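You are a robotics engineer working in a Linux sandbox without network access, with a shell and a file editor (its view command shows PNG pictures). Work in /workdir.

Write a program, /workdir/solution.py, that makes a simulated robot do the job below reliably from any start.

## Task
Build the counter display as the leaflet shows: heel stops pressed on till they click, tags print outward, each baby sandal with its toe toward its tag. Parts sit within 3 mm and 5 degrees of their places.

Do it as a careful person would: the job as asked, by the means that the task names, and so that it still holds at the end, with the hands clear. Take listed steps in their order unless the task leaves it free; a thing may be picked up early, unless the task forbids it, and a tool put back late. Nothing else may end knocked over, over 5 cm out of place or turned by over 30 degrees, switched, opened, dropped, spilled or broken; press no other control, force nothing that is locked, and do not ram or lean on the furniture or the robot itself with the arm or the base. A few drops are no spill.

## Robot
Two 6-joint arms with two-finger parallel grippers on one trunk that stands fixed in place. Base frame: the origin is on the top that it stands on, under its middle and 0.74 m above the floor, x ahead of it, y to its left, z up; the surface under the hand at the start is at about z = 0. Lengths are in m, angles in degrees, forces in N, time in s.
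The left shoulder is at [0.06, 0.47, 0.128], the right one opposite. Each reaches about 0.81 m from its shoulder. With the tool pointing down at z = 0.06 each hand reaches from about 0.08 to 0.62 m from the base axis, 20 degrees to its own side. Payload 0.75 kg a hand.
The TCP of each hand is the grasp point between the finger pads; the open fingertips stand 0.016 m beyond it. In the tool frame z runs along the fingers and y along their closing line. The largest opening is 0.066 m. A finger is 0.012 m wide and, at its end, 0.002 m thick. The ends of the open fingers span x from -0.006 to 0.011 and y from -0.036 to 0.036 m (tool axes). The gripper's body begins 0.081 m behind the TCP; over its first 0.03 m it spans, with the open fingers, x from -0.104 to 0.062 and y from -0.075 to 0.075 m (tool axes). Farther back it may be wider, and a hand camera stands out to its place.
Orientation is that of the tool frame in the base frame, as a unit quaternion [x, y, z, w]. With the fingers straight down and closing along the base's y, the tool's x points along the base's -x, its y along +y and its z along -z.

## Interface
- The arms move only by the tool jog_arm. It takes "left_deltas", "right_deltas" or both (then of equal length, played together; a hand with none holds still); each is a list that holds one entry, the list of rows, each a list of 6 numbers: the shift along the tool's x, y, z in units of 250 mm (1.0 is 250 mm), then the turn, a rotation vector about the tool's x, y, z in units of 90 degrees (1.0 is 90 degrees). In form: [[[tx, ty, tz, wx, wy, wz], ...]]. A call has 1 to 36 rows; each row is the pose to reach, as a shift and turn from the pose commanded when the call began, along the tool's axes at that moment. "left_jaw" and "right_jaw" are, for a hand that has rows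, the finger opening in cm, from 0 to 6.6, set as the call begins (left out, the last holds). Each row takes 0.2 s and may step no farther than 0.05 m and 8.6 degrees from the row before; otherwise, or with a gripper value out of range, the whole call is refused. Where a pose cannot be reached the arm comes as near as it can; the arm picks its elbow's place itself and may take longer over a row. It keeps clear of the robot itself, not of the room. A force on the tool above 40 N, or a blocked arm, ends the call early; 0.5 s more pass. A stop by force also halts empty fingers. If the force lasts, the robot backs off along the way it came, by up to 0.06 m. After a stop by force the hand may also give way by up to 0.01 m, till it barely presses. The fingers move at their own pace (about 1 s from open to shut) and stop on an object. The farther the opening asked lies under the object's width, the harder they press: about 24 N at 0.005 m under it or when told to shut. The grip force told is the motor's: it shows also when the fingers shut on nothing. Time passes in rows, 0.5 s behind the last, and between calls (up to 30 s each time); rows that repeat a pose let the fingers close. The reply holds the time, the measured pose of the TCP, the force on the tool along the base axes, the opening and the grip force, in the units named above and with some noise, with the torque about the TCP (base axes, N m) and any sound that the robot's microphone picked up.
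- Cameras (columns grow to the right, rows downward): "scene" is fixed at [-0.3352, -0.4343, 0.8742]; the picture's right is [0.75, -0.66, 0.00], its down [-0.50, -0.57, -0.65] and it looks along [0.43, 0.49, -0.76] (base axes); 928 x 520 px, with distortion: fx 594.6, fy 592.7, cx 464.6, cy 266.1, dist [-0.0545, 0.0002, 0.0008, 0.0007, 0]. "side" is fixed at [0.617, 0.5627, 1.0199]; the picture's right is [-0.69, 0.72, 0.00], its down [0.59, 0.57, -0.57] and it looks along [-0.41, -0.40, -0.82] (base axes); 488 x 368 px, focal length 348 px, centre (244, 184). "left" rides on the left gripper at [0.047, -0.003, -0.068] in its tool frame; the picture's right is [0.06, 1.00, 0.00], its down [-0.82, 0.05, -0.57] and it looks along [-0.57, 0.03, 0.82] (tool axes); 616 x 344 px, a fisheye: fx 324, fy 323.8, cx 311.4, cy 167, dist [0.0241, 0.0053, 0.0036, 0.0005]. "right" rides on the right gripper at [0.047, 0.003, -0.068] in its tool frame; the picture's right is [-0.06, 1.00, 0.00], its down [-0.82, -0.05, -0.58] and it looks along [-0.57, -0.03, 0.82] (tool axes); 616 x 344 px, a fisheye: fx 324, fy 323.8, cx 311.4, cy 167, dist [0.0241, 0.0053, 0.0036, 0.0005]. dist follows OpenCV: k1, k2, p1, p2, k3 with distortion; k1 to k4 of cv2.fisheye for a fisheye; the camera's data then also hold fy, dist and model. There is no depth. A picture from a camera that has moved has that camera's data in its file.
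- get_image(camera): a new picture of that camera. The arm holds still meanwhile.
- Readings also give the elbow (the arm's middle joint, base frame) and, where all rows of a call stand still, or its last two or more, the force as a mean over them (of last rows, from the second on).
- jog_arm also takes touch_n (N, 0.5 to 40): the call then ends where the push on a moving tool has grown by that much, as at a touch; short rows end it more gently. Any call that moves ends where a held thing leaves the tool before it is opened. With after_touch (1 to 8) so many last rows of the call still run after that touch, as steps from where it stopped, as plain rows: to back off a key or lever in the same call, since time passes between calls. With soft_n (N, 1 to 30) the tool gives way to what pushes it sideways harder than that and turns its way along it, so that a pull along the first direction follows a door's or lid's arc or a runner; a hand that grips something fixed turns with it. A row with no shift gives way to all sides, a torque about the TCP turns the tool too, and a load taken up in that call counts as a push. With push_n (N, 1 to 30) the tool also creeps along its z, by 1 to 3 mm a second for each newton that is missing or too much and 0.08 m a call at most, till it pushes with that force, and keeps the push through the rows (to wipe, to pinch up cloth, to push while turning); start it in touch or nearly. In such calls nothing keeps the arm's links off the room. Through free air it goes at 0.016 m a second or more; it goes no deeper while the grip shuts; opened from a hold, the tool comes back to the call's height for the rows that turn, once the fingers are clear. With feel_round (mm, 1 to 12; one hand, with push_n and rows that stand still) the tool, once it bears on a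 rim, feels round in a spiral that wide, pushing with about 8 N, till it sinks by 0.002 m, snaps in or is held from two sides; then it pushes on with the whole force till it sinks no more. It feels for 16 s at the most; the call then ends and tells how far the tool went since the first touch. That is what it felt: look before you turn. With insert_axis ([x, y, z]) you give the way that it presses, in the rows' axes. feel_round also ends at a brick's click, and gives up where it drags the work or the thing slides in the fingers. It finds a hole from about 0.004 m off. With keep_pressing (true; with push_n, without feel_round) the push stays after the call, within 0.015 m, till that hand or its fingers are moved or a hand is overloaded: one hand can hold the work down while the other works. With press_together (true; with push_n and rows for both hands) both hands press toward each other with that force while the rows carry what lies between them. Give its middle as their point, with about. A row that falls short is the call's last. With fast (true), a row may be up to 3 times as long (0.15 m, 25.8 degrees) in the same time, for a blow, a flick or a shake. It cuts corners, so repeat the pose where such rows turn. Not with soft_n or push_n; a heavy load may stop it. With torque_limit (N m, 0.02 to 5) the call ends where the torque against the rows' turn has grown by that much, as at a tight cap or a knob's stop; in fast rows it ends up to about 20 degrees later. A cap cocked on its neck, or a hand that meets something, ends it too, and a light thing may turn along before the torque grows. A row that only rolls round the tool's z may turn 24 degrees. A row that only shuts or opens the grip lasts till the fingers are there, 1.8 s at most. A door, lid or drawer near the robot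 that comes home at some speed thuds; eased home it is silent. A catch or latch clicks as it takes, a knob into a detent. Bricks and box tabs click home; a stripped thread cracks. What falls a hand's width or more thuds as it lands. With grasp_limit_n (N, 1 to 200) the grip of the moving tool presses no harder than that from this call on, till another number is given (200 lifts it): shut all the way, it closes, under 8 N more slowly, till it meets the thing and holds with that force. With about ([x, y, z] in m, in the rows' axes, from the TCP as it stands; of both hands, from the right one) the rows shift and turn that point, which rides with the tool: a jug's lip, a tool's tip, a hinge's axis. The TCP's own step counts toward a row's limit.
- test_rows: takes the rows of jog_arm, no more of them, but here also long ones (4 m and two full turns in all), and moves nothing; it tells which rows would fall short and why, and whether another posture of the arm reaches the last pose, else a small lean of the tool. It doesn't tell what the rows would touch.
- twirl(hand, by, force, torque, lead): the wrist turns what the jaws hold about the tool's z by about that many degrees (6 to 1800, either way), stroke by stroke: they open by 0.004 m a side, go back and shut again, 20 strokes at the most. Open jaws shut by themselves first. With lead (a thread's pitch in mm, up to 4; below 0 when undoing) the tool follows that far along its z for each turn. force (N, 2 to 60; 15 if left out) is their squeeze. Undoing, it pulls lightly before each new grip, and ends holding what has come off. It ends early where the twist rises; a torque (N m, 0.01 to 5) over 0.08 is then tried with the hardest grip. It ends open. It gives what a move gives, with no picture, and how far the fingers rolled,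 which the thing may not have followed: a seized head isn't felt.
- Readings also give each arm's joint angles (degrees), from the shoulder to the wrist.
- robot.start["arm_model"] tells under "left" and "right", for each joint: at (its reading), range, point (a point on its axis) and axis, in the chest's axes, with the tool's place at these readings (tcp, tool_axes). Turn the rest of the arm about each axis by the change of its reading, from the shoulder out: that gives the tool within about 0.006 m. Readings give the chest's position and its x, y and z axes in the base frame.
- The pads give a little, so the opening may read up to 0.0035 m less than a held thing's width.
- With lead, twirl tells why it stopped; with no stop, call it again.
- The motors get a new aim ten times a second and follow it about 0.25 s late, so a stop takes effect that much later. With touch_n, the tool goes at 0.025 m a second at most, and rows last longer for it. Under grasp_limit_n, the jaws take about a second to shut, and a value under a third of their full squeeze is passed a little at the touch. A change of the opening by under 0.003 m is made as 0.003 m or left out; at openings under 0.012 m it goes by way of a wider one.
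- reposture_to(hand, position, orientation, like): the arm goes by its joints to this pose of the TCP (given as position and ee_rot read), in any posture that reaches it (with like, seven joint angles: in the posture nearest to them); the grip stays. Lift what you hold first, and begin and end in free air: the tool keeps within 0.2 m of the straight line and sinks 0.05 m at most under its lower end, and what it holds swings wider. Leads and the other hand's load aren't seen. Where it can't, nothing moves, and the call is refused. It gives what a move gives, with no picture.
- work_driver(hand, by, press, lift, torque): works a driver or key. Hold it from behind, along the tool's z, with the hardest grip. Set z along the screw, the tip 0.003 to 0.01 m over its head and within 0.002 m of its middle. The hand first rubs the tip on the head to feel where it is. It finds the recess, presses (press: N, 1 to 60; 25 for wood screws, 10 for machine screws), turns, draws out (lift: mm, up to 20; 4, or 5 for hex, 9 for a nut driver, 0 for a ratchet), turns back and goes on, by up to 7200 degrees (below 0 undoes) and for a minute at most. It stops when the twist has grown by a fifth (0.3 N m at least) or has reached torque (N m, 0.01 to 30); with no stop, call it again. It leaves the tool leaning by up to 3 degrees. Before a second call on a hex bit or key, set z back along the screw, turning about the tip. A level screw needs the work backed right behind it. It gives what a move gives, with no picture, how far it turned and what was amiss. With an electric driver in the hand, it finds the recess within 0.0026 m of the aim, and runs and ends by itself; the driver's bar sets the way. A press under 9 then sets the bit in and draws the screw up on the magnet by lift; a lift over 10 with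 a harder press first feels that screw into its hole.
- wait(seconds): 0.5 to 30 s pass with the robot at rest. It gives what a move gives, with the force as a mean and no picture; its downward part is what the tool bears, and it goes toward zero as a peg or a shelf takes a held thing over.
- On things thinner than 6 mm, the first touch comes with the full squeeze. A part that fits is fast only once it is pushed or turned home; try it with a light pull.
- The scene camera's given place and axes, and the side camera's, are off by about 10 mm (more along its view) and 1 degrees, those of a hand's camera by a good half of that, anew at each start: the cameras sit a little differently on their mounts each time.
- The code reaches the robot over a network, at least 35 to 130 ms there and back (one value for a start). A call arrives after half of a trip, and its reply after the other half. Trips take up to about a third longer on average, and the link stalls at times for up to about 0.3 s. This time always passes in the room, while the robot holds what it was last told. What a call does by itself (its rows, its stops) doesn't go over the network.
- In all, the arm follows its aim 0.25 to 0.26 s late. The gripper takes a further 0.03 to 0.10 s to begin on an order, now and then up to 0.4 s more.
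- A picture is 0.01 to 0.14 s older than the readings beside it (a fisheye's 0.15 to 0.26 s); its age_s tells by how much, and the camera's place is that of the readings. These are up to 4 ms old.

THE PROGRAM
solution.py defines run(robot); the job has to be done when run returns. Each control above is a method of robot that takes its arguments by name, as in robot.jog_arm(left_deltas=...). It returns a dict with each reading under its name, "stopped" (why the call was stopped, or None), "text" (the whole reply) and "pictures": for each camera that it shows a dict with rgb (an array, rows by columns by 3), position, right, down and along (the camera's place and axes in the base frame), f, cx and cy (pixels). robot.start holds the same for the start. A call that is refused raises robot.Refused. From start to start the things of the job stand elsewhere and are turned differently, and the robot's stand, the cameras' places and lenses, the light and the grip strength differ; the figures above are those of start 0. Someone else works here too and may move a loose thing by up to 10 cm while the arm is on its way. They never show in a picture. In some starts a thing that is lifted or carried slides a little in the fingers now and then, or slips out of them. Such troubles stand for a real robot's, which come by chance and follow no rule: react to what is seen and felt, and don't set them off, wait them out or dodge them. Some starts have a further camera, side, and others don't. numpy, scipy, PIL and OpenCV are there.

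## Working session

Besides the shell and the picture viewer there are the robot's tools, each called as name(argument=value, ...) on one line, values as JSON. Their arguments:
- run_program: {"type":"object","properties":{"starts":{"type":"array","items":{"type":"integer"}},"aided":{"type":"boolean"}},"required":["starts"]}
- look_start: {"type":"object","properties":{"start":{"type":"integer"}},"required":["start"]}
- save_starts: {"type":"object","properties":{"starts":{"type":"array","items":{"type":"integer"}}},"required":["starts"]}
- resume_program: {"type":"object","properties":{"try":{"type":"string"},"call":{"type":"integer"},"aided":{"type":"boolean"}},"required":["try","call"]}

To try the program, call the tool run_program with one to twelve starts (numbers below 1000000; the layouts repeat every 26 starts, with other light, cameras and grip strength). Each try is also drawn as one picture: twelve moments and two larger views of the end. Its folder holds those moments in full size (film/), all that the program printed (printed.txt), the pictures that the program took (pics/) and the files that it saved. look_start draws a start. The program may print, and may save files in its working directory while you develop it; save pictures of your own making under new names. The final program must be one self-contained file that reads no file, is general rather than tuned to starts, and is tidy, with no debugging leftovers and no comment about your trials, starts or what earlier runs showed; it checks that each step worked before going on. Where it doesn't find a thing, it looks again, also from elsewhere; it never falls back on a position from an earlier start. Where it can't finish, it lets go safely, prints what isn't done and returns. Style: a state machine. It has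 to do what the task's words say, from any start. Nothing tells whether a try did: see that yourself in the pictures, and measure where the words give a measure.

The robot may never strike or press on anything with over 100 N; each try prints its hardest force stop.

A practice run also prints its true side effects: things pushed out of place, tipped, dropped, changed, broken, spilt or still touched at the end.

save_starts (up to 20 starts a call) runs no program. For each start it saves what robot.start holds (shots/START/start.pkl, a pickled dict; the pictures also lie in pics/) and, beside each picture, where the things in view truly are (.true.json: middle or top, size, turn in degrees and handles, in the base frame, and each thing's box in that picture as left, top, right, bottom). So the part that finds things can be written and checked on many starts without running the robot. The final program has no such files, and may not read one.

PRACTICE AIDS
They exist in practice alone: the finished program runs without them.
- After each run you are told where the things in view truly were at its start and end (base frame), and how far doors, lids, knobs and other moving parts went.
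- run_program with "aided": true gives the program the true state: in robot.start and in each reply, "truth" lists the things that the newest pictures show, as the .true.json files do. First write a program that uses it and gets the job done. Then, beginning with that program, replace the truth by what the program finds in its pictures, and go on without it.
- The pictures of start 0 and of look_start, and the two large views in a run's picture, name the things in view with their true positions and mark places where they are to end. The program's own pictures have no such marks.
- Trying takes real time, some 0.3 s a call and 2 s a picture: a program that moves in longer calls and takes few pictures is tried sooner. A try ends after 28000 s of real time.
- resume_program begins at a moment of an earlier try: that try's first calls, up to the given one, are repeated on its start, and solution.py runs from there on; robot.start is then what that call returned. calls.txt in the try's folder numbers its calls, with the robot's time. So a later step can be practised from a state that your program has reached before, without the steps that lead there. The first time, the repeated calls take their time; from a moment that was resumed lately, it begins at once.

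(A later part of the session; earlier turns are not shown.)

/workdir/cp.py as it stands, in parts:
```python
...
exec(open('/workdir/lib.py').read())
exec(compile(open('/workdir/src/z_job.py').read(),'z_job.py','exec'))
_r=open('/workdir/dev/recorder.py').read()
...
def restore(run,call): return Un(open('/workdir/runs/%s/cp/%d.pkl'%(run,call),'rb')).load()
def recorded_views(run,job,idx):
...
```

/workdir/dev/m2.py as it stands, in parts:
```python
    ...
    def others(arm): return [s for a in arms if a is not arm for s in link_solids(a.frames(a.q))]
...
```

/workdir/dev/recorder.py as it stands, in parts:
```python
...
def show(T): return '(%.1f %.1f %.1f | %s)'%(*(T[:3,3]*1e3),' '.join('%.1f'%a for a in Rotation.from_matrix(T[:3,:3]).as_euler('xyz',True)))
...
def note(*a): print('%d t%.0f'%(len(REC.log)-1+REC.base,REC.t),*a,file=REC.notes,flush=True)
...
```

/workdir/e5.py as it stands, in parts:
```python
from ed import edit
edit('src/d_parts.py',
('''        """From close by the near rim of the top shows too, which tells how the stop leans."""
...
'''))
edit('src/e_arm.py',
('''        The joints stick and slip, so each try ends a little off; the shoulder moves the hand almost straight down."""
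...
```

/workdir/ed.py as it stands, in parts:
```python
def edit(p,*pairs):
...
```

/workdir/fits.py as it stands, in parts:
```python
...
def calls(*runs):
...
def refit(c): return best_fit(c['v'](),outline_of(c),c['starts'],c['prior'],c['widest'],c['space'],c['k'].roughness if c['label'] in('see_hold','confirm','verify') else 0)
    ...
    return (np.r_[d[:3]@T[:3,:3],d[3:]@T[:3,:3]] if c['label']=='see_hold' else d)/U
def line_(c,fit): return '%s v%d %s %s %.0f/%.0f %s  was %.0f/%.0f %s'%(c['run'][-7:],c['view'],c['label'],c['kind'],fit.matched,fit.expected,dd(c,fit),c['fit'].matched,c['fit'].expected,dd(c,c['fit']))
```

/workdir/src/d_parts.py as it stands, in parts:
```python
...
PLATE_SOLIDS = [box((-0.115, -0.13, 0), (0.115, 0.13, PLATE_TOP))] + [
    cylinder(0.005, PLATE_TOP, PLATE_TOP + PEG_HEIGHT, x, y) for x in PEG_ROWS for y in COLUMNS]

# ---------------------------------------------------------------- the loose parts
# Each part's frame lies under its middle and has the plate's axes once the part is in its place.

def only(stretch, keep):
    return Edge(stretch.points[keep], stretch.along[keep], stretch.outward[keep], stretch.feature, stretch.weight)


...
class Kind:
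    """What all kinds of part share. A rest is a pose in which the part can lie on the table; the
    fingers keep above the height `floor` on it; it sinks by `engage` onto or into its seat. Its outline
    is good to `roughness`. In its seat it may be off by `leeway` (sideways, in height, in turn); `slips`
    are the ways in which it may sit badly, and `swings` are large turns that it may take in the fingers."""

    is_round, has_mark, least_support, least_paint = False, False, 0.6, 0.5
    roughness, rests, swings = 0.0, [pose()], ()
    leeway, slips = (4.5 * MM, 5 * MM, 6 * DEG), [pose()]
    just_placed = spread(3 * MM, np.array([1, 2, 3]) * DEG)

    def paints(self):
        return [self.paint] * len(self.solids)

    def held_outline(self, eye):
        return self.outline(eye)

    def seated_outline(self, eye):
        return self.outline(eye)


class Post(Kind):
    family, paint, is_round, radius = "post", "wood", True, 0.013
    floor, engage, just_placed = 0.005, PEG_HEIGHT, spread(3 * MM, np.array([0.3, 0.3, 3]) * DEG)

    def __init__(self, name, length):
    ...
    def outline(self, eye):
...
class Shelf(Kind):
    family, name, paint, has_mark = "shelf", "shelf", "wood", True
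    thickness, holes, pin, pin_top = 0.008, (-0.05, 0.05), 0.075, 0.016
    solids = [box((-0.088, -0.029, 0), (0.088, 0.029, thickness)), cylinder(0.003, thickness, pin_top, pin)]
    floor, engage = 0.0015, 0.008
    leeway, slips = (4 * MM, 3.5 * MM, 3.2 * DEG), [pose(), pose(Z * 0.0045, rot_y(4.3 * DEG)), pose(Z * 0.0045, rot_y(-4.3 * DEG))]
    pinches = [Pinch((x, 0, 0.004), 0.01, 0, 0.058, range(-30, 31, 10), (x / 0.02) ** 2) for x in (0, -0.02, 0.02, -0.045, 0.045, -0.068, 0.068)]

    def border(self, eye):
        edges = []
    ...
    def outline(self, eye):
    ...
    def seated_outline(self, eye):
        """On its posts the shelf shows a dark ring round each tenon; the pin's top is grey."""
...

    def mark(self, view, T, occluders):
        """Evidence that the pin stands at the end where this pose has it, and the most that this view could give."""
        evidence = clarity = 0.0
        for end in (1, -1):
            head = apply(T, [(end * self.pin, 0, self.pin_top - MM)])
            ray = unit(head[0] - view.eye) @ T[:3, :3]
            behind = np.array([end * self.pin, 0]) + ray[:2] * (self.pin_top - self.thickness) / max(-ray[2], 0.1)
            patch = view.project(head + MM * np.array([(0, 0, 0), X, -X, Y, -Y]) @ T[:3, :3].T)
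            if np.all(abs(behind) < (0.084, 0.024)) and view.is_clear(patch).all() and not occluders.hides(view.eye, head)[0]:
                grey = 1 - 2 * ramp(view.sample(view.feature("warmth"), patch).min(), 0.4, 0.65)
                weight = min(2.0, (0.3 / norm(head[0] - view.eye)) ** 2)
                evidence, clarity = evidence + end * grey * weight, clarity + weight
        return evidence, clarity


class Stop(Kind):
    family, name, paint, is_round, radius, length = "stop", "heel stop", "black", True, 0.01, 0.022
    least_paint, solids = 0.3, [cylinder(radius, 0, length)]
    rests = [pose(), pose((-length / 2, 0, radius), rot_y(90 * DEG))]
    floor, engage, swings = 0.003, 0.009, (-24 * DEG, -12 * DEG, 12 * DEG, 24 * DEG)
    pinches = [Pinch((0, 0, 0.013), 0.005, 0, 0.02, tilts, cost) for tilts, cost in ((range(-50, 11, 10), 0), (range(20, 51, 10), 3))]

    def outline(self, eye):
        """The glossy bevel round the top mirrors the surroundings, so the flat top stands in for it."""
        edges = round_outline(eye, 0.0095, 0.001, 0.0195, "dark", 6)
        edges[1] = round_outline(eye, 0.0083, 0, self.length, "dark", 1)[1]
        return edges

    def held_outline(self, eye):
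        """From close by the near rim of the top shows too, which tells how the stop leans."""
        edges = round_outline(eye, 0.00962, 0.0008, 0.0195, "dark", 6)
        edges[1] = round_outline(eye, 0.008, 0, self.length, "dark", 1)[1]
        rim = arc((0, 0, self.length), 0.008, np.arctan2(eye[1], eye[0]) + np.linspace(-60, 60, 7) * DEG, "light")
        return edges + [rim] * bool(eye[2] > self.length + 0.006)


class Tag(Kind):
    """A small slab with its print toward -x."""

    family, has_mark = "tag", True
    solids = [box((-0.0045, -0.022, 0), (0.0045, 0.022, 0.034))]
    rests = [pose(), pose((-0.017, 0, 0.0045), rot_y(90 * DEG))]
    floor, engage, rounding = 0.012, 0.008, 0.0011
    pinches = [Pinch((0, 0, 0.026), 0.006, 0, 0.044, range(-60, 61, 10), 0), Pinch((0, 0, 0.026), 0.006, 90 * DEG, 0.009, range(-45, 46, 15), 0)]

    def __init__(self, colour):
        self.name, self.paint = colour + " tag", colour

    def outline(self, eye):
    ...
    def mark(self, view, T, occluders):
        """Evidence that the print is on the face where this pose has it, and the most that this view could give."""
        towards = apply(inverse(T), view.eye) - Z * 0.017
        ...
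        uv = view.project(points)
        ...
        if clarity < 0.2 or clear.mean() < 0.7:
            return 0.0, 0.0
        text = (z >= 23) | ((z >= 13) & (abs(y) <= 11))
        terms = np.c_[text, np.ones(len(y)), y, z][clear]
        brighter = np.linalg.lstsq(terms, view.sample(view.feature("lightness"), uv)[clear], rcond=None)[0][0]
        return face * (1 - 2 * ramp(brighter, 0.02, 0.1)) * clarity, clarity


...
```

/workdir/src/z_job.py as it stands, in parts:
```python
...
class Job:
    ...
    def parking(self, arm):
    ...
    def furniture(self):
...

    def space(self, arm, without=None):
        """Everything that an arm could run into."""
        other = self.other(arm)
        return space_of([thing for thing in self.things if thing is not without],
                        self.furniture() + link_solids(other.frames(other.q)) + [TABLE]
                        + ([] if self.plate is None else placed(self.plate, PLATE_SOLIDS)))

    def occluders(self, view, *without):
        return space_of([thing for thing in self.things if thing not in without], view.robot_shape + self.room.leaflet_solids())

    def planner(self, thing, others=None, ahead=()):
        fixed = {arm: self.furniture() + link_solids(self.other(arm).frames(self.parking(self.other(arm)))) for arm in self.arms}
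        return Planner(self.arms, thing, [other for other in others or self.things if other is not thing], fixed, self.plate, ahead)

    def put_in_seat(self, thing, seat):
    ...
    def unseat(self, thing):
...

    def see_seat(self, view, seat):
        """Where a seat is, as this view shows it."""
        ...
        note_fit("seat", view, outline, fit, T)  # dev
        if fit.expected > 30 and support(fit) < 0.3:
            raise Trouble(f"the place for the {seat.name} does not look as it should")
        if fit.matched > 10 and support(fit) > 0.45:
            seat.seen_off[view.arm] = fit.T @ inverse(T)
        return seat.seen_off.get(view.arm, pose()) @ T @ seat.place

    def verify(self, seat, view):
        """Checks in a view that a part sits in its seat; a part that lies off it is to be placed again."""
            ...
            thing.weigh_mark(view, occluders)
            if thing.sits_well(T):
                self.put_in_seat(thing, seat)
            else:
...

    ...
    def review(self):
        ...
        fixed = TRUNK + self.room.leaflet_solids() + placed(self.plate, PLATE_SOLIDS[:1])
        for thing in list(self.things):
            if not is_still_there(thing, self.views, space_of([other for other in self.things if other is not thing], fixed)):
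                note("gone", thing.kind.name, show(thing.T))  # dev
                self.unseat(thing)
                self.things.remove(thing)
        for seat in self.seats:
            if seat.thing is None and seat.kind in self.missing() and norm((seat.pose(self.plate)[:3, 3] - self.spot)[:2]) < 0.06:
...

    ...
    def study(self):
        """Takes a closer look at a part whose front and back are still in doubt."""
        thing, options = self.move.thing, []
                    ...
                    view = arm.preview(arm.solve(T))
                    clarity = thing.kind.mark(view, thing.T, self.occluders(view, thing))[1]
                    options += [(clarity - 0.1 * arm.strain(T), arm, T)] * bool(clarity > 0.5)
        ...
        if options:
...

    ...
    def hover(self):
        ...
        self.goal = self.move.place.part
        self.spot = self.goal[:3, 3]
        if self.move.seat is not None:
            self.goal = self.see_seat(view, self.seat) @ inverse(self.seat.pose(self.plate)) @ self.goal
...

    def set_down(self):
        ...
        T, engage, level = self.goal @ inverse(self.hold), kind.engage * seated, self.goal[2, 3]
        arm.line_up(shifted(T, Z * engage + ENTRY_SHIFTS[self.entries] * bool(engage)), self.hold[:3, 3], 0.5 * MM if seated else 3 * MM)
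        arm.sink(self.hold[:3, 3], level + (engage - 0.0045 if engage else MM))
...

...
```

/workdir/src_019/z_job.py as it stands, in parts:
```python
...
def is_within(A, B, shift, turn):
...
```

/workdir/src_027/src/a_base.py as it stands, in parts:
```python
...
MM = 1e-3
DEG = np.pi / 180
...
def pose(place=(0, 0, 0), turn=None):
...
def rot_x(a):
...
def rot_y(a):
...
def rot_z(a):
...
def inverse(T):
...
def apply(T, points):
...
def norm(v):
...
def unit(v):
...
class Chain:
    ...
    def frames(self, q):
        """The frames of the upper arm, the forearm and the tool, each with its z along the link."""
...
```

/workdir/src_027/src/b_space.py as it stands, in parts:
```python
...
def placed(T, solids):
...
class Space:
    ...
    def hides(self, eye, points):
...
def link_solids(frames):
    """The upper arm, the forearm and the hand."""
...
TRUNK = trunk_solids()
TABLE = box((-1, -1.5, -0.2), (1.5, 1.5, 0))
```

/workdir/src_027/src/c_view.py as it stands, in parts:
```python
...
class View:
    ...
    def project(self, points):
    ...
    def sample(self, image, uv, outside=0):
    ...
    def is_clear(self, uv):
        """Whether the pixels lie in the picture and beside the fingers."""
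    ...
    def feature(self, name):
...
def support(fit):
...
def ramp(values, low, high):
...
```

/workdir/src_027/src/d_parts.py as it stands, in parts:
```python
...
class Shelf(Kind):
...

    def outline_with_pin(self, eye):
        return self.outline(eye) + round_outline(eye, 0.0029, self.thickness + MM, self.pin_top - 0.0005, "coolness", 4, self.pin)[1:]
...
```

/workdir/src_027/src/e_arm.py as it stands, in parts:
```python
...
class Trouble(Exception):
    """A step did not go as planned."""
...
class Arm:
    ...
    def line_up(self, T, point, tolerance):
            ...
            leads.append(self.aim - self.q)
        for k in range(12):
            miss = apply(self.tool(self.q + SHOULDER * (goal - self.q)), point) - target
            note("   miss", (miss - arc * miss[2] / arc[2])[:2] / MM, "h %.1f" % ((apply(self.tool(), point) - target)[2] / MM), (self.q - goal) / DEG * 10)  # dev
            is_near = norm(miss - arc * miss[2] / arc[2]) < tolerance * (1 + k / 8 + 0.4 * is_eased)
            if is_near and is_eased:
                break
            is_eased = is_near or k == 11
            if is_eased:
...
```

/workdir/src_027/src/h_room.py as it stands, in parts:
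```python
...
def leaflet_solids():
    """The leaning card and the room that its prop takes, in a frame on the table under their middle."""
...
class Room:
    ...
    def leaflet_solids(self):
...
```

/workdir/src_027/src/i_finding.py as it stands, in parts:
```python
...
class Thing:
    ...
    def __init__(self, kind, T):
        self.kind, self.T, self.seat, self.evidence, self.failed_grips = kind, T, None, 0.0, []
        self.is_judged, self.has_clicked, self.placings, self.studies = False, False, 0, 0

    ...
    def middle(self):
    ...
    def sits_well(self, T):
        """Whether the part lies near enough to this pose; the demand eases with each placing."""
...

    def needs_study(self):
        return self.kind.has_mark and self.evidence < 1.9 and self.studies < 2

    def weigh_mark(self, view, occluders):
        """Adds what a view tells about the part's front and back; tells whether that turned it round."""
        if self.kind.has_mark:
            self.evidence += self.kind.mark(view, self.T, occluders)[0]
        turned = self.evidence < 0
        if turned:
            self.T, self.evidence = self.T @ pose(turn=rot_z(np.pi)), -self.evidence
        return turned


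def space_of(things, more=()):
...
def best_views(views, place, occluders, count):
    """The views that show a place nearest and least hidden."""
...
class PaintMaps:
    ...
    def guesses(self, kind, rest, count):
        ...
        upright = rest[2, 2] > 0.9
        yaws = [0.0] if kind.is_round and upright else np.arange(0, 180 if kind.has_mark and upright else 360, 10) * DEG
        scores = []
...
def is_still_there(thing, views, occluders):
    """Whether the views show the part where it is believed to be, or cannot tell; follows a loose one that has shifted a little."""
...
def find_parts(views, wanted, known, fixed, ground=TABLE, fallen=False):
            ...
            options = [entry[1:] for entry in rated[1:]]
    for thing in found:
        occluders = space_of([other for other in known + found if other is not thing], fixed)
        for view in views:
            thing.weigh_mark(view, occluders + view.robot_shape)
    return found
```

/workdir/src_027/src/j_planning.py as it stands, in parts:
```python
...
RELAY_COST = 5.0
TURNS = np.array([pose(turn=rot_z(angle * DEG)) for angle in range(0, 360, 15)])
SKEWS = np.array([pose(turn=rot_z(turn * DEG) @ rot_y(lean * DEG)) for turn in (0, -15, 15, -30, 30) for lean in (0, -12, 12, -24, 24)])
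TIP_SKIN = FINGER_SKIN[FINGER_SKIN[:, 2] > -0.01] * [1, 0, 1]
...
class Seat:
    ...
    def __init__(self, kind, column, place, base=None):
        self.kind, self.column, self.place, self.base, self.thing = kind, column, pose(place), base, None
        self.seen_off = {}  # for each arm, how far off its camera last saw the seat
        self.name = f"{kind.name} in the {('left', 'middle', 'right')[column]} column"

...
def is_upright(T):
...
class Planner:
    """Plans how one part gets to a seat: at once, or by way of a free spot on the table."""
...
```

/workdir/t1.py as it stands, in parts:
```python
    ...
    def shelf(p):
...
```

View /workdir/v/a.png

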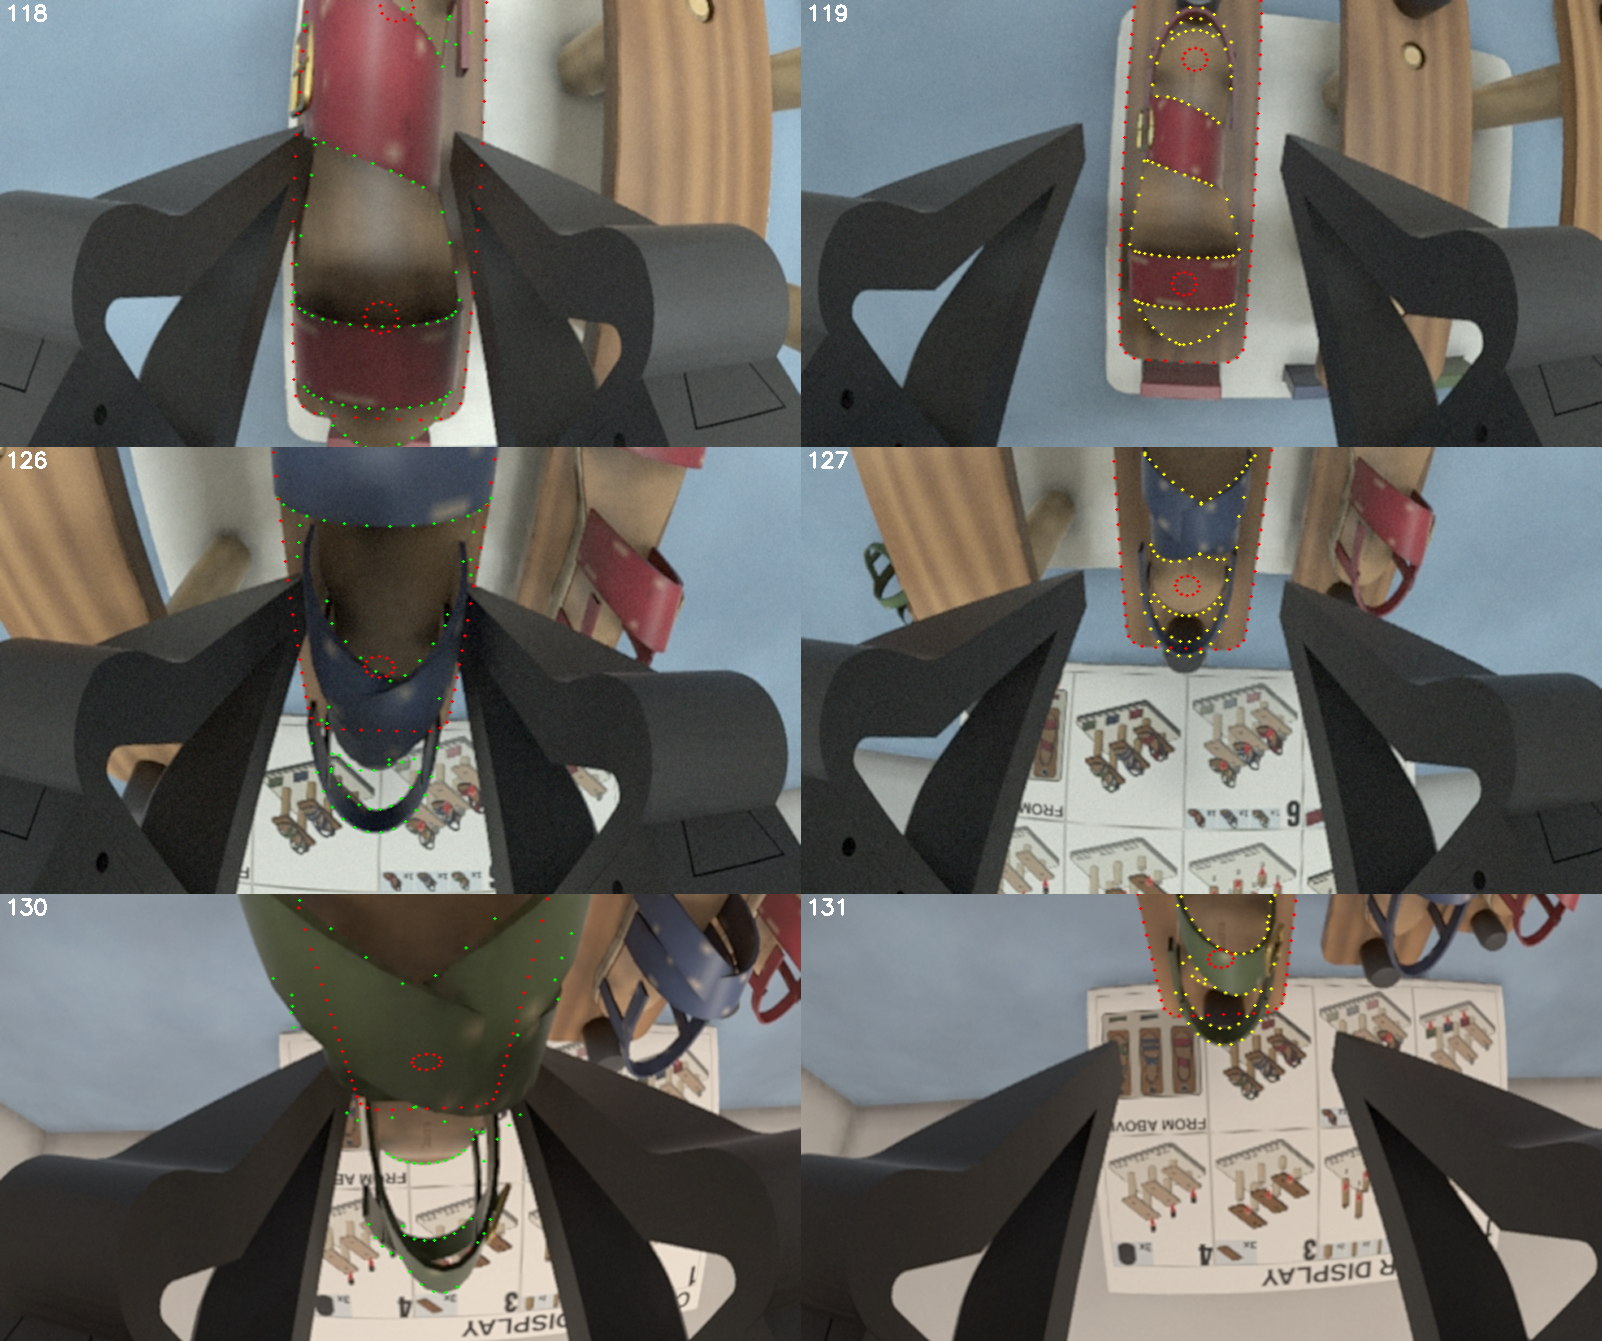

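```bash
cd /workdir && cat > t54.py <<'EOF'
exec(open('fits.py').read())
import re
al=calls('024*','025*','026*','027*')
for c in al:
    if c['label']=='see_seat' and c['outline']=='outline_with_pin' and c['opening']<.022:
        L=open('runs/%s/notes.txt'%c['run']).read().split('\n')
        i=next(i for i,l in enumerate(L) if ' seat v%d '%c['view'] in l)
        s=next((l for l in L[i:i+25] if '  set [' in l),None)
        if s is None: continue
        m=[l for l in L[i:L.index(s)] if 'miss' in l]
        f=refit(c);p=(.075,0,.016);e=(apply(c['fit'].T,p)-apply(f.T,p))/MM
        z=[float(x) for x in re.findall(r'-?\d+\.\d*',s.split('set')[1])[:5]]
        mm=np.array([float(x) for x in re.findall(r'-?\d+\.\d*',m[-1].split('miss')[1])[:2]])
        h=[l for l in L[i:L.index(s)] if 'hold' in l]
        if z[2]>6.5 or norm(e[:2])>.8 or norm(z[3:])>3: print(c['run'][-3:],c['view'],'%.0f/%.0f'%(f.matched,f.expected),'seat err',e,'line',mm,'set',z,h[-1].split('hold')[1][:50] if h else '')
        else: print(end='.')
EOF
python3 t54.py
```

```text
.......138 99 34/39 seat err [ 0.6  1.1 -1.0] line [-0.5 -0.3] set [-0.8, 0.7, 3.8, -0.3, 0.1]  - 11 v100 12/18 [-0.3 -0.   0.7  0.  -1.6 -0. ]
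138 110 32/35 seat err [ 0.7  1.0 -0.9] line [-0.2  0.3] set [0.2, 1.0, 4.0, 0.5, -0.6]  + 11 v111 11/18 [ 0.3  0.  -0.3 -0.  -1.2  0. ]
.104 87 28/37 seat err [ 0.4  0.8 -0.7] line [ 0.1 -0.5] set [0.3, -1.3, 3.4, -0.8, 0.3]  + 21 v88 22/25 [ 0.2 -0.2 -0.5  0.1  0.3 -0. ]
......160 94 21/24 seat err [ 0.6  0.5 -0.7] line [-0.5  0.5] set [-0.6, 0.4, 2.2, 0.0, 0.4]  + 20 v95 20/24 [ 0.   0.  -0.1 -0.1 -0.3  0. ]
..162 90 36/36 seat err [ 0.7  0.7 -0.7] line [-0.6  0.2] set [-0.4, 0.3, 1.5, -0.1, 0.1]  + 22 v91 22/25 [ 0.1 -0.1 -0.2  0.1 -0.3 -0. ]
.109 86 34/36 seat err [ 0.6  1.0 -0.8] line [-0.4 -0.1] set [-0.5, -0.1, 2.2, -1.6, 0.7]  + 24 v87 23/25 [-0.3  0.   0.   0.2  1.  -0.1]
.....188 79 36/36 seat err [ 0.5 -0.1 -0.2] line [-1.8  0.9] set [0.2, 0.2, 5.9, -15.6, -26.8]  + 3 v80 19/22 [  5.3  -0.1  -1.7  -0.  -32.1  -0.
188 87 25/36 seat err [-0.8  0.1  0.5] line [ 0.2  0.5] set [0.8, 1.0, 2.8, 0.2, 0.1]  + 13 v88 16/21 [-0.7 -0.   0.7  0.1 -0.5  0. ]
....116 95 28/28 seat err [-1.1 -0.1 -0.1] line [-0.2 -0.0] set [0.1, 0.2, 9.7, 3.7, -6.8]  + 10 v96 20/29 [ 4.9  0.2 -5.4  0.1 -8.3  0. ]
116 103 27/28 seat err [-1.7 -0.1  0.3] line [-0.0  0.5] set [1.5, 0.7, -1.4, 4.2, -7.7]  + 3 v104 8/19 [  1.7  -0.3   1.1   0.1 -10.1   0.
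..116 119 5/13 seat err [ 0.2 -0.1  0.1] line [ 0.5 -0.2] set [2.5, 0.5, 3.5, 4.3, -4.6]  + 5 v120 12/24 [ 1.1 -0.1  0.2  0.  -7.2  0. ]
....117 87 25/40 seat err [ 0.3  0.9 -0.5] line [ 0.2 -0.2] set [0.0, -0.4, 2.2, -1.4, 0.8]  + 24 v88 24/25 [-0.1 -0.1 -0.   0.1  0.7 -0. ]
..118 79 38/40 seat err [ 0.6  0.9 -0.8] line [-0.6 -0.4] set [-0.5, -0.4, 1.8, -1.6, 1.4]  + 20 v80 21/24 [-0.1 -0.2 -0.1 -0.1  1.2  0.1]
....
```

```bash
cd /workdir && grep -n -A16 "seat v79 " runs/026_start188/notes.txt | cut -c1-150; python3 - <<'EOF'
import re,glob,numpy as np
R=[]
for f in sorted(glob.glob('/workdir/runs/02[67]*/notes.txt')):
    L=open(f).read().split('\n');cur=[];mv=''
    for l in L:
        if 'MOVE' in l: mv=l
        if 'PRESS' in l: mv='PRESS relay'
        if ' miss ' in l: cur.append([float(x) for x in re.findall(r'-?\d+\.\d*',l.split('miss')[1])[:2]])
        elif cur:
            if 'relay' not in mv: R.append((len(cur),np.hypot(*cur[-1])))
            cur=[]
R=np.array(R);print(len(R),np.bincount(R[:,0].astype(int)),np.percentile(R[:,1],[50,80,90,95,99,100]))
EOF
```

```text
220:400 t655   seat v79 26/30 [ 1.6 -0.2  0.5 -0.   0.   0.1]
221-402 t658    miss [0.5 1.3] h 13.9 [ -1.  -22.    6.5  -1.3  -7.2   0.5]
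222-403 t660    miss [-0.4  2.1] h 13.5 [ -1.1 -20.8   5.3  -1.2  -2.4   0.4]
223-404 t661    miss [-1.  -0.3] h 15.8 [  0.8 -18.7  -2.5   0.5   4.8   1.2]
224-405 t662    miss [ 0.1 -0.8] h 15.8 [  0.6 -18.6  -2.5   0.4   1.6   0.4]
225-406 t663    miss [ 0.1 -0.8] h 14.6 [  0.5 -18.5  -0.3   0.6  -1.3   0.4]
226-407 t665    miss [-0.3  1. ] h 13.7 [ -1.1 -17.8   0.4   0.6   1.8  -1.9]
227-408 t666    miss [-0.2  0.7] h 13.1 [ -0.3 -17.7   1.5  -0.5  -0.4  -0.8]
228-409 t667    miss [-0.8  1.2] h 12.0 [ -0.3 -17.5   3.3  -0.5  -0.5  -0.8]
229-410 t668    miss [-0.5  1.1] h 12.0 [ -0.4 -17.5   3.4  -0.6  -1.5  -0.8]
230-411 t670    miss [-0.5  0. ] h 12.9 [ -0.5 -17.7   1.7   1.9  -1.1   0.7]
231-412 t671    miss [-1.6  0.5] h 11.1 [ -0.3 -17.5   5.1   2.5  -2.6   0.4]
232-413 t672    miss [-1.8  0.9] h 12.4 [ -0.4 -17.4   2.2   2.3   2.3   0.3]
233-415 t674    sink 15.8 -> -2.5 [-3.3, 2.4, 2.0]
234-417 t676   hold + 3 v80 19/22 [  5.3  -0.1  -1.7  -0.  -32.1  -0. ]
235-417 t676   set [  0.2   0.2   5.9 -15.6 -26.8  -0. ] [-2.9, 2.0, 1.9] 3.4
236-420 t679   hold + 10 v81 26/27 [-0.2 -0.2  0.2  0.2  0.9  0.1]
141 [ 0  0 19 15 27 19 21 12  9  6  3  6  4] [0.5        0.67082039 0.82462113 0.94339811 1.16970927 2.01246118]
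```

```bash
cd /workdir && ls runs/027_start116/cp | sort -n | tr '\n' ' ' && python3 - <<'EOF'
from ed import edit
edit('src/e_arm.py',
("for k in range(12):\n            miss","for k in range(24):\n            miss"),
("(1 + k / 8 + 0.4 * is_eased)","(1 + k / 12 + 0.4 * is_eased)"),
("is_near or k == 11","is_near or k == 23"))
edit('src/j_planning.py',
("        self.seen_off = {}  # for each arm, how far off its camera last saw the seat\n","        self.seen_off, self.doubts = {}, 0  # for each arm, how far off its camera last saw the seat\n"))
edit('src/z_job.py',
('''        if fit.expected > 30 and support(fit) < 0.3:
            raise Trouble(f"the place for the {seat.name} does not look as it should")
        if fit.matched > 10 and support(fit) > 0.45:
''','''        is_seen = fit.matched > 10 and support(fit) > 0.45
        is_odd = not is_within(fit.T, T, 3.5 * MM, 2 * DEG) if is_seen else fit.expected > 30 and support(fit) < 0.3
        if is_odd and seat.doubts < 2:
            seat.doubts += 1
            raise Trouble(f"the place for the {seat.name} does not look as it should")
        if is_seen:
'''))
EOF
cat > t55.py <<'EOF'
exec(open('cp.py').read())
np.set_printoptions(precision=1,suppress=True,linewidth=200,sign=' ',floatmode='fixed')
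job=restore('027_start116',622)
for s in job.seats: s.doubts=0
for seat in job.steps[1]:
    th=seat.thing
    vs=recorded_views('027_start116',job,range(110,115))
    print(seat.name,[v.index for v in best_views(vs,th.middle(),space_of([t for t in job.things if t is not th],TRUNK),5)])
    for v in vs:
        job.put_in_seat(th,seat);print(v.index,end=' ')
        try: job.verify(seat,v)
        except Trouble as t: print(t)
    job.put_in_seat(th,seat)
EOF
python3 t55.py
```

```text
107.pkl 133.pkl 160.pkl 191.pkl 219.pkl 263.pkl 293.pkl 325.pkl 347.pkl 379.pkl 404.pkl 434.pkl 461.pkl 477.pkl 504.pkl 520.pkl 559.pkl 606.pkl 622.pkl 694.pkl 714.pkl 730.pkl 771.pkl 777.pkl 843.pkl 850.pkl 917.pkl 924.pkl 990.pkl 997.pkl 1068.pkl 1075.pkl 1142.pkl 1149.pkl 1219.pkl 1226.pkl 1292.pkl 1299.pkl 1366.pkl 1373.pkl 1439.pkl 1446.pkl 1513.pkl 1520.pkl 1586.pkl 1593.pkl 1663.pkl 1670.pkl 1738.pkl 1745.pkl shelf in the left column [113, 112]
110 seat 100/100 [ 0.1 -0.6  0.4  0.0  0.1  0.1]
verify shelf 0/0 [ 0.0  0.0  0.0  0.0  0.0  0.0]
111 seat 31/31 [ 0.5 -1.4 -0.2  0.0 -0.0  0.0]
verify shelf 2/2 [-0.2 -0.0 -0.1 -0.0  0.1  0.2]
112 seat 133/133 [ 0.5 -0.9  0.4  0.0  0.0 -0.1]
verify shelf 26/33 [-1.3  1.2 -1.2 -0.5 -1.1 -0.8]
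113 seat 69/69 [-0.2  0.1  0.1  0.0 -0.0  0.0]
verify shelf 81/94 [ 0.1  0.0 -2.4 -0.5 -0.2  0.1]
114 seat 35/35 [ 0.7 -0.3 -0.1  0.0 -0.0  0.0]
verify shelf 0/0 [ 0.0  0.0  0.0  0.0  0.0  0.0]
shelf in the middle column [113, 112]
110 seat 100/100 [ 0.1 -0.6  0.4  0.0  0.1  0.1]
verify shelf 0/0 [ 0.0  0.0  0.0  0.0  0.0  0.0]
111 seat 31/31 [ 0.5 -1.4 -0.2  0.0 -0.0  0.0]
verify shelf 17/22 [-0.2  1.4  1.2 -0.1  0.1  0.4]
112 seat 133/133 [ 0.5 -0.9  0.4  0.0  0.0 -0.1]
verify shelf 45/70 [ 0.7  0.8  4.0 -0.4 -4.7 -1.4]
The shelf in the middle column sits badly and is placed again.
113 seat 69/69 [-0.2  0.1  0.1  0.0 -0.0  0.0]
verify shelf 80/86 [ 0.2 -0.2 -0.0 -0.3  0.1  0.0]
114 seat 35/35 [ 0.7 -0.3 -0.1  0.0 -0.0  0.0]
verify shelf 0/0 [ 0.0  0.0  0.0  0.0  0.0  0.0]
shelf in the right column [113, 112, 111]
110 seat 100/100 [ 0.1 -0.6  0.4  0.0  0.1  0.1]
verify shelf 0/0 [ 0.0  0.0  0.0  0.0  0.0  0.0]
111 seat 31/31 [ 0.5 -1.4 -0.2  0.0 -0.0  0.0]
verify shelf 55/62 [ 5.0  5.5  3.5 -1.1  3.0 -0.4]
The shelf in the right column sits badly and is placed again.
112 seat 133/133 [ 0.5 -0.9  0.4  0.0  0.0 -0.1]
verify shelf 87/105 [ 6.2  5.1  2.3 -1.2  3.2  0.1]
The shelf in the right column sits badly and is placed again.
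113 seat 69/69 [-0.2  0.1  0.1  0.0 -0.0  0.0]
verify shelf 55/56 [ 4.9  3.2  4.4 -0.3  3.8  0.3]
The shelf in the right column sits badly and is placed again.
114 seat 35/35 [ 0.7 -0.3 -0.1  0.0 -0.0  0.0]
verify shelf 25/26 [ 3.7  0.6  1.3 -0.6  0.3  1.3]
```

```bash
cd /workdir && python3 - <<'EOF'
from ed import edit
edit('src/z_job.py',
('''    def space(self, arm, without=None):
        """Everything that an arm could run into."""
        other = self.other(arm)
        return space_of([thing for thing in self.things if thing is not without],
                        self.furniture() + link_solids(other.frames(other.q)) + [TABLE]
                        + ([] if self.plate is None else placed(self.plate, PLATE_SOLIDS)))

    def occluders(self, view, *without):
        return space_of([thing for thing in self.things if thing not in without], view.robot_shape + self.room.leaflet_solids())

    def planner(self, thing, others=None, ahead=()):
        fixed = {arm: self.furniture() + link_solids(self.other(arm).frames(self.parking(self.other(arm)))) for arm in self.arms}
        return Planner(self.arms, thing, [other for other in others or self.things if other is not thing], fixed, self.plate, ahead)
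''','''    def others(self, thing):
        """The parts apart from this one, and apart from a heel stop that travels with its shelf."""
        return [other for other in self.things if other is not thing and not other.is_riding()]

    def space(self, arm, without=None):
        """Everything that an arm could run into."""
        other = self.other(arm)
        return space_of(self.others(without), self.furniture() + link_solids(other.frames(other.q)) + [TABLE]
                        + ([] if self.plate is None else placed(self.plate, PLATE_SOLIDS)))

    def occluders(self, view, without=None):
        return space_of(self.others(without), view.robot_shape + self.room.leaflet_solids())

    def planner(self, thing, others=None, ahead=()):
        fixed = {arm: self.furniture() + link_solids(self.other(arm).frames(self.parking(self.other(arm)))) for arm in self.arms}
        return Planner(self.arms, thing, [other for other in others or self.others(thing) if other is not thing], fixed, self.plate, ahead)
'''),
("            if thing.sits_well(T):\n","            if thing.sits_well(T) or thing.has_clicked:\n"),
('''        for thing in list(self.things):
            if not is_still_there(thing, self.views, space_of([other for other in self.things if other is not thing], fixed)):
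                note("gone", thing.kind.name, show(thing.T))  # dev
                self.unseat(thing)
                self.things.remove(thing)
''','''        for thing in self.others(None):
            if not is_still_there(thing, self.views, space_of(self.others(thing), fixed)):
                note("gone", thing.kind.name, show(thing.T))  # dev
                self.unseat(thing)
                self.things.remove(thing)
        for seat, above in zip(self.steps[1], self.steps[-1]):
            if seat.thing is not None and above.thing is None:
                for view in best_views(self.views, seat.thing.middle(), space_of(self.others(seat.thing), fixed), 1):
                    self.verify(seat, view)
'''),
('''        self.spot = self.goal[:3, 3]
''','''        self.spot = self.spot if self.is_in_doubt else self.goal[:3, 3]
'''),
("self.hold[:3, 3], 0.5 * MM if seated else 3 * MM)","self.hold[:3, 3], kind.aim if seated else 3 * MM)"))
edit('src/i_finding.py',
('''    def needs_study(self):''','''    def is_riding(self):
        return self.seat is not None and self.seat.base is not None and self.seat.base.thing is None

    def needs_study(self):'''))
edit('src/d_parts.py',
("roughness, rests, swings = 0.0, [pose()], ()","roughness, aim, rests, swings = 0.0, 0.5 * MM, [pose()], ()"),
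("    floor, engage, swings = 0.003, 0.009, (-24 * DEG, -12 * DEG, 12 * DEG, 24 * DEG)\n","    floor, engage, swings = 0.003, 0.009, (-24 * DEG, -12 * DEG, 12 * DEG, 24 * DEG)\n    aim, leeway = 0.4 * MM, (4.5 * MM, 6 * MM, 8 * DEG)\n"),
('''fingers keep above the height `floor` on it; it sinks by `engage` onto or into its seat. Its outline
    is good to `roughness`. In''','''fingers keep above the height `floor` on it; it is lined up to within `aim` and sinks by `engage` onto
    or into its seat. Its outline is good to `roughness`. In'''))
EOF
grep -H "left the\|stopped" runs/02[0-7]*/printed.txt | cut -c1-200 | head -20; ls -d runs/02[0-7]* | wc -l
python3 build.py dev "RESUME=('027_start116',622)" STOP_AFTER=9; grep -n "STOP_AFTER" dev/recorder.py | head
```

```text
runs/020_start110/printed.txt:Trouble: the left arm was stopped: stopped in row 5 (left hand): the held thing left the tool; the commanded pose is now the measured one.
runs/022_start107/printed.txt:Trouble: the left arm was stopped: out of reach.
runs/022_start107/printed.txt:Trouble: the left arm was stopped: out of reach.
runs/022_start112/printed.txt:Trouble: the left arm was stopped: out of reach.
runs/022_start112/printed.txt:Trouble: the left arm was stopped: out of reach.
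runs/022_start112/printed.txt:Trouble: the left arm was stopped: out of reach.
runs/022_start112/printed.txt:Trouble: the left arm was stopped: out of reach.
runs/022_start112/printed.txt:Trouble: the left arm was stopped: out of reach.
runs/022_start112/printed.txt:Trouble: the left arm was stopped: out of reach.
runs/022_start112/printed.txt:Trouble: the left arm was stopped: out of reach.
runs/022_start112/printed.txt:Trouble: the left arm was stopped: out of reach.
runs/022_start112/printed.txt:Trouble: the left arm was stopped: out of reach.
runs/022_start112/printed.txt:Trouble: the left arm was stopped: out of reach.
runs/022_start112/printed.txt:Trouble: the left arm was stopped: out of reach.
runs/022_start112/printed.txt:Trouble: the left arm was stopped: out of reach.
runs/022_start112/printed.txt:Trouble: the left arm was stopped: out of reach.
runs/022_start112/printed.txt:Trouble: the left arm was stopped: out of reach.
runs/022_start112/printed.txt:Trouble: the left arm was stopped: out of reach.
runs/022_start123/printed.txt:Trouble: the left arm was stopped: stopped in row 5 (left hand): the held thing left the tool; the commanded pose is now the measured one.
runs/026_start114/printed.txt:Trouble: the left arm was stopped: stopped in row 18 (left hand): the held thing left the tool; the commanded pose is now the measured one.
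26
2506 lines
3:RESUME=None;STOP_AFTER=None;VERBOSE=False
44:    if STOP_AFTER is not None and sum(s.is_done() for s in job.seats)>=STOP_AFTER: raise KeyboardInterrupt
```

```bash
cd /workdir && python3 - <<'EOF'
from ed import edit
edit('src/d_parts.py',
('''    are the ways in which it may sit badly, and `swings` are large turns that it may take in the fingers."""
''','''    are the ways in which it may sit badly, and `swings` are large turns that it may take in the fingers.
    Only its marks tell whether it is turned round or, by `overturn`, upside down."""
'''),
("    is_round, has_mark, least_support, least_paint = False, False, 0.6, 0.5\n","    is_round, has_front, overturn, least_support, least_paint = False, False, None, 0.6, 0.5\n"),
('''    def seated_outline(self, eye):
        return self.outline(eye)

''','''    def seated_outline(self, eye):
        return self.outline(eye)

    def marks(self, view, T, occluders):
        """Evidence that the front and that the top are where this pose has them, and the most that this view could give."""
        return (0.0, 0.0), (0.0, 0.0)

'''),
('family, name, paint, has_mark = "shelf"','family, name, paint, has_front = "shelf"'),
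('''    def mark(self, view, T, occluders):
        """Evidence that the pin stands at the end where this pose has it, and the most that this view could give."""
''','''    def marks(self, view, T, occluders):
        """The pin stands at the back."""
'''),
("        return evidence, clarity\n","        return (evidence, 0.0), (clarity, 0.0)\n"),
("    rests = [pose(), pose((-length / 2, 0, radius), rot_y(90 * DEG))]\n    floor, engage, swings",
 "    rests, overturn = [pose(), pose((-length / 2, 0, radius), rot_y(90 * DEG))], pose(Z * length, rot_y(np.pi))\n    floor, engage, swings"),
('''        return edges + [rim] * bool(eye[2] > self.length + 0.006)
''','''        return edges + [rim] * bool(eye[2] > self.length + 0.006)

    def marks(self, view, T, occluders):
        """The bore shows as a dark spot on the lower end."""
        towards = apply(inverse(T), view.eye) - Z * self.length / 2
        frontal, end = abs(unit(towards)[2]), np.sign(towards[2])
        clarity = min(2.0, (frontal / norm(towards)) ** 2 / 8) * ramp(frontal, 0.25, 0.45)
        points = apply(T, Z * self.length * (end > 0) + np.vstack([radius * TURNS[:, :3, 0] for radius in (0.0015, 0.0055)]))
        uv = view.project(points)
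        if clarity < 0.3 or not view.is_clear(uv).all() or occluders.hides(view.eye, points).any():
            return super().marks(view, T, occluders)
        inner, outer = view.sample(view.feature("lightness"), uv).reshape(2, -1)
        darker = np.percentile(outer, 30) - inner.min()
        return (0.0, end * (1 - 2 * ramp(darker, 0.1, 0.4)) * clarity), (0.0, clarity)
'''),
('family, has_mark = "tag", True','family, has_front, overturn = "tag", True, pose(Z * 0.034, rot_x(np.pi))'),
('''    def mark(self, view, T, occluders):
        """Evidence that the print is on the face where this pose has it, and the most that this view could give."""
''','''    def marks(self, view, T, occluders):
        """The light print is on the front face: a long line at the top and a short one under it."""
'''),
('''            return 0.0, 0.0
        text = (z >= 23) | ((z >= 13) & (abs(y) <= 11))
        terms = np.c_[text, np.ones(len(y)), y, z][clear]
        brighter = np.linalg.lstsq(terms, view.sample(view.feature("lightness"), uv)[clear], rcond=None)[0][0]
        return face * (1 - 2 * ramp(brighter, 0.02, 0.1)) * clarity, clarity
''','''            return super().marks(view, T, occluders)
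        texts = [(height >= 23) | ((height >= 13) & (abs(y) <= 11)) for height in (z, 34 - z)]
        lightness = view.sample(view.feature("lightness"), uv)[clear]
        upright, overturned = (np.linalg.lstsq(np.c_[text, np.ones(len(y)), y, z][clear], lightness, rcond=None)[0][0] for text in texts)
        printed = ramp(max(upright, overturned), 0.02, 0.1)
        note("tagmark", face, clarity, upright, overturned) if VERBOSE else 0  # dev
        return clarity * np.array([face * (1 - 2 * printed), printed * np.clip((upright - overturned) / 0.06, -1, 1)]), (clarity, clarity * (face < 0))
'''),
("# ---------------------------------------------------------------- the loose parts\n# Each part's frame lies under its middle and has the plate's axes once the part is in its place.\n",
 "# ---------------------------------------------------------------- the loose parts\n# Each part's frame lies under its middle and has the plate's axes once the part is in its place.\n\nTURNS = np.array([pose(turn=rot_z(angle * DEG)) for angle in range(0, 360, 15)])\n\n"))
edit('src/j_planning.py',("TURNS = np.array([pose(turn=rot_z(angle * DEG)) for angle in range(0, 360, 15)])\n",""))
edit('src/i_finding.py',
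('''        self.kind, self.T, self.seat, self.evidence, self.failed_grips = kind, T, None, 0.0, []
''','''        self.kind, self.T, self.seat, self.failed_grips = kind, T, None, []
        self.evidence = np.array([0.0 if kind.has_front else np.inf, np.inf])  # for its front and its top
'''),
("return self.kind.has_mark and self.evidence < 1.9 and self.studies < 2","return self.evidence.min() < 1.9 and self.studies < 2"),
('''        """Adds what a view tells about the part's front and back; tells whether that turned it round."""
        if self.kind.has_mark:
            self.evidence += self.kind.mark(view, self.T, occluders)[0]
        turned = self.evidence < 0
        if turned:
            self.T, self.evidence = self.T @ pose(turn=rot_z(np.pi)), -self.evidence
        return turned
''','''        """Adds what a view tells about the part's front and top; tells whether that turned it round or over."""
        evidence = self.evidence + self.kind.marks(view, self.T, occluders)[0]
        for sign, reversal in zip(evidence, (pose(turn=rot_z(np.pi)), self.kind.overturn)):
            if sign < 0:
                self.T = self.T @ reversal
        self.evidence = abs(evidence)
        return evidence.min() < 0
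'''),
("180 if kind.has_mark and upright","180 if kind.has_front and upright"),
('''    for thing in found:
        occluders = space_of([other for other in known + found if other is not thing], fixed)
''','''    for thing in found:
        if fallen and thing.kind.overturn is not None:
            thing.evidence[1] = 0.5 * is_upright(thing.T)
        occluders = space_of([other for other in known + found if other is not thing], fixed)
'''))
edit('src/z_job.py',
("thing.kind.mark(view, thing.T, self.occluders(view, thing))[1]","thing.kind.marks(view, thing.T, self.occluders(view, thing))[1][thing.evidence.argmin()]"),
("whose front and back are still in doubt","whose front or top is still in doubt"))
EOF
grep -n "has_mark\|\.mark(\|evidence" src/*.py dev/*.py | grep -v "^src/[di]_" ; grep -n "def rot_x" src/*.py
cat > t56.py <<'EOF'
exec(open('fits.py').read())
np.set_printoptions(precision=2)
al=calls('024*','025*','026*','027*')
E={'stop':[],'tag':[]}
for c in al:
    if c['label'] in('confirm','verify') and c['k'].family in E and support(c['fit'])>.55 and c['fit'].matched>8:
        e,cl=c['k'].marks(c['v'](),c['fit'].T,c['space'])
        E[c['k'].family].append([*e,*cl])
        for j in(0,1):
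            if cl[j]>0 and e[j]/cl[j]<.6: print(c['run'][-3:],c['view'],c['label'],c['kind'],j,np.array(e),np.array(cl))
for k,v in E.items(): v=np.array(v);print(k,len(v),(v[:,2:]>0).sum(0))
EOF
python3 t56.py
```

```text
src/z_job.py:372:                    clarity = thing.kind.marks(view, thing.T, self.occluders(view, thing))[1][thing.evidence.argmin()]
src/z_job.py:374:        note("STUDY", thing.kind.name, thing.evidence, len(options))  # dev
src/a_base.py:32:def rot_x(a):Traceback (most recent call last):
  File "/workdir/t56.py", line 7, in <module>
    e,cl=c['k'].marks(c['v'](),c['fit'].T,c['space'])
         ~~~~~~~~~~~~^^^^^^^^^^^^^^^^^^^^^^^^^^^^^^^^
  File "/workdir/src/d_parts.py", line 225, in marks
    note("tagmark", face, clarity, upright, overturned) if VERBOSE else 0  # dev
                                                           ^^^^^^^
NameError: name 'VERBOSE' is not defined
```

```bash
cd /workdir && sed -i '/note("tagmark"/d' src/d_parts.py && python3 t56.py
```

```text
104 99 confirm red tag 1 [ 0.58  0.26] [ 0.58  0.58]
104 102 confirm red tag 1 [ 0.48  0.23] [ 0.71  0.71]
188 106 confirm red tag 1 [ 0.37  0.21] [ 0.37  0.37]
188 109 confirm red tag 0 [ 0.30  0.24] [ 0.52  0.52]
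188 109 confirm red tag 1 [ 0.30  0.24] [ 0.52  0.52]
116 115 confirm heel stop 1 [ 0.00 -2.00] [ 0.00  2.00]
116 135 confirm heel stop 1 [ 0.00 -2.00] [ 0.00  2.00]
stop 151 [   0  151]
tag 125 [ 67  55]
```

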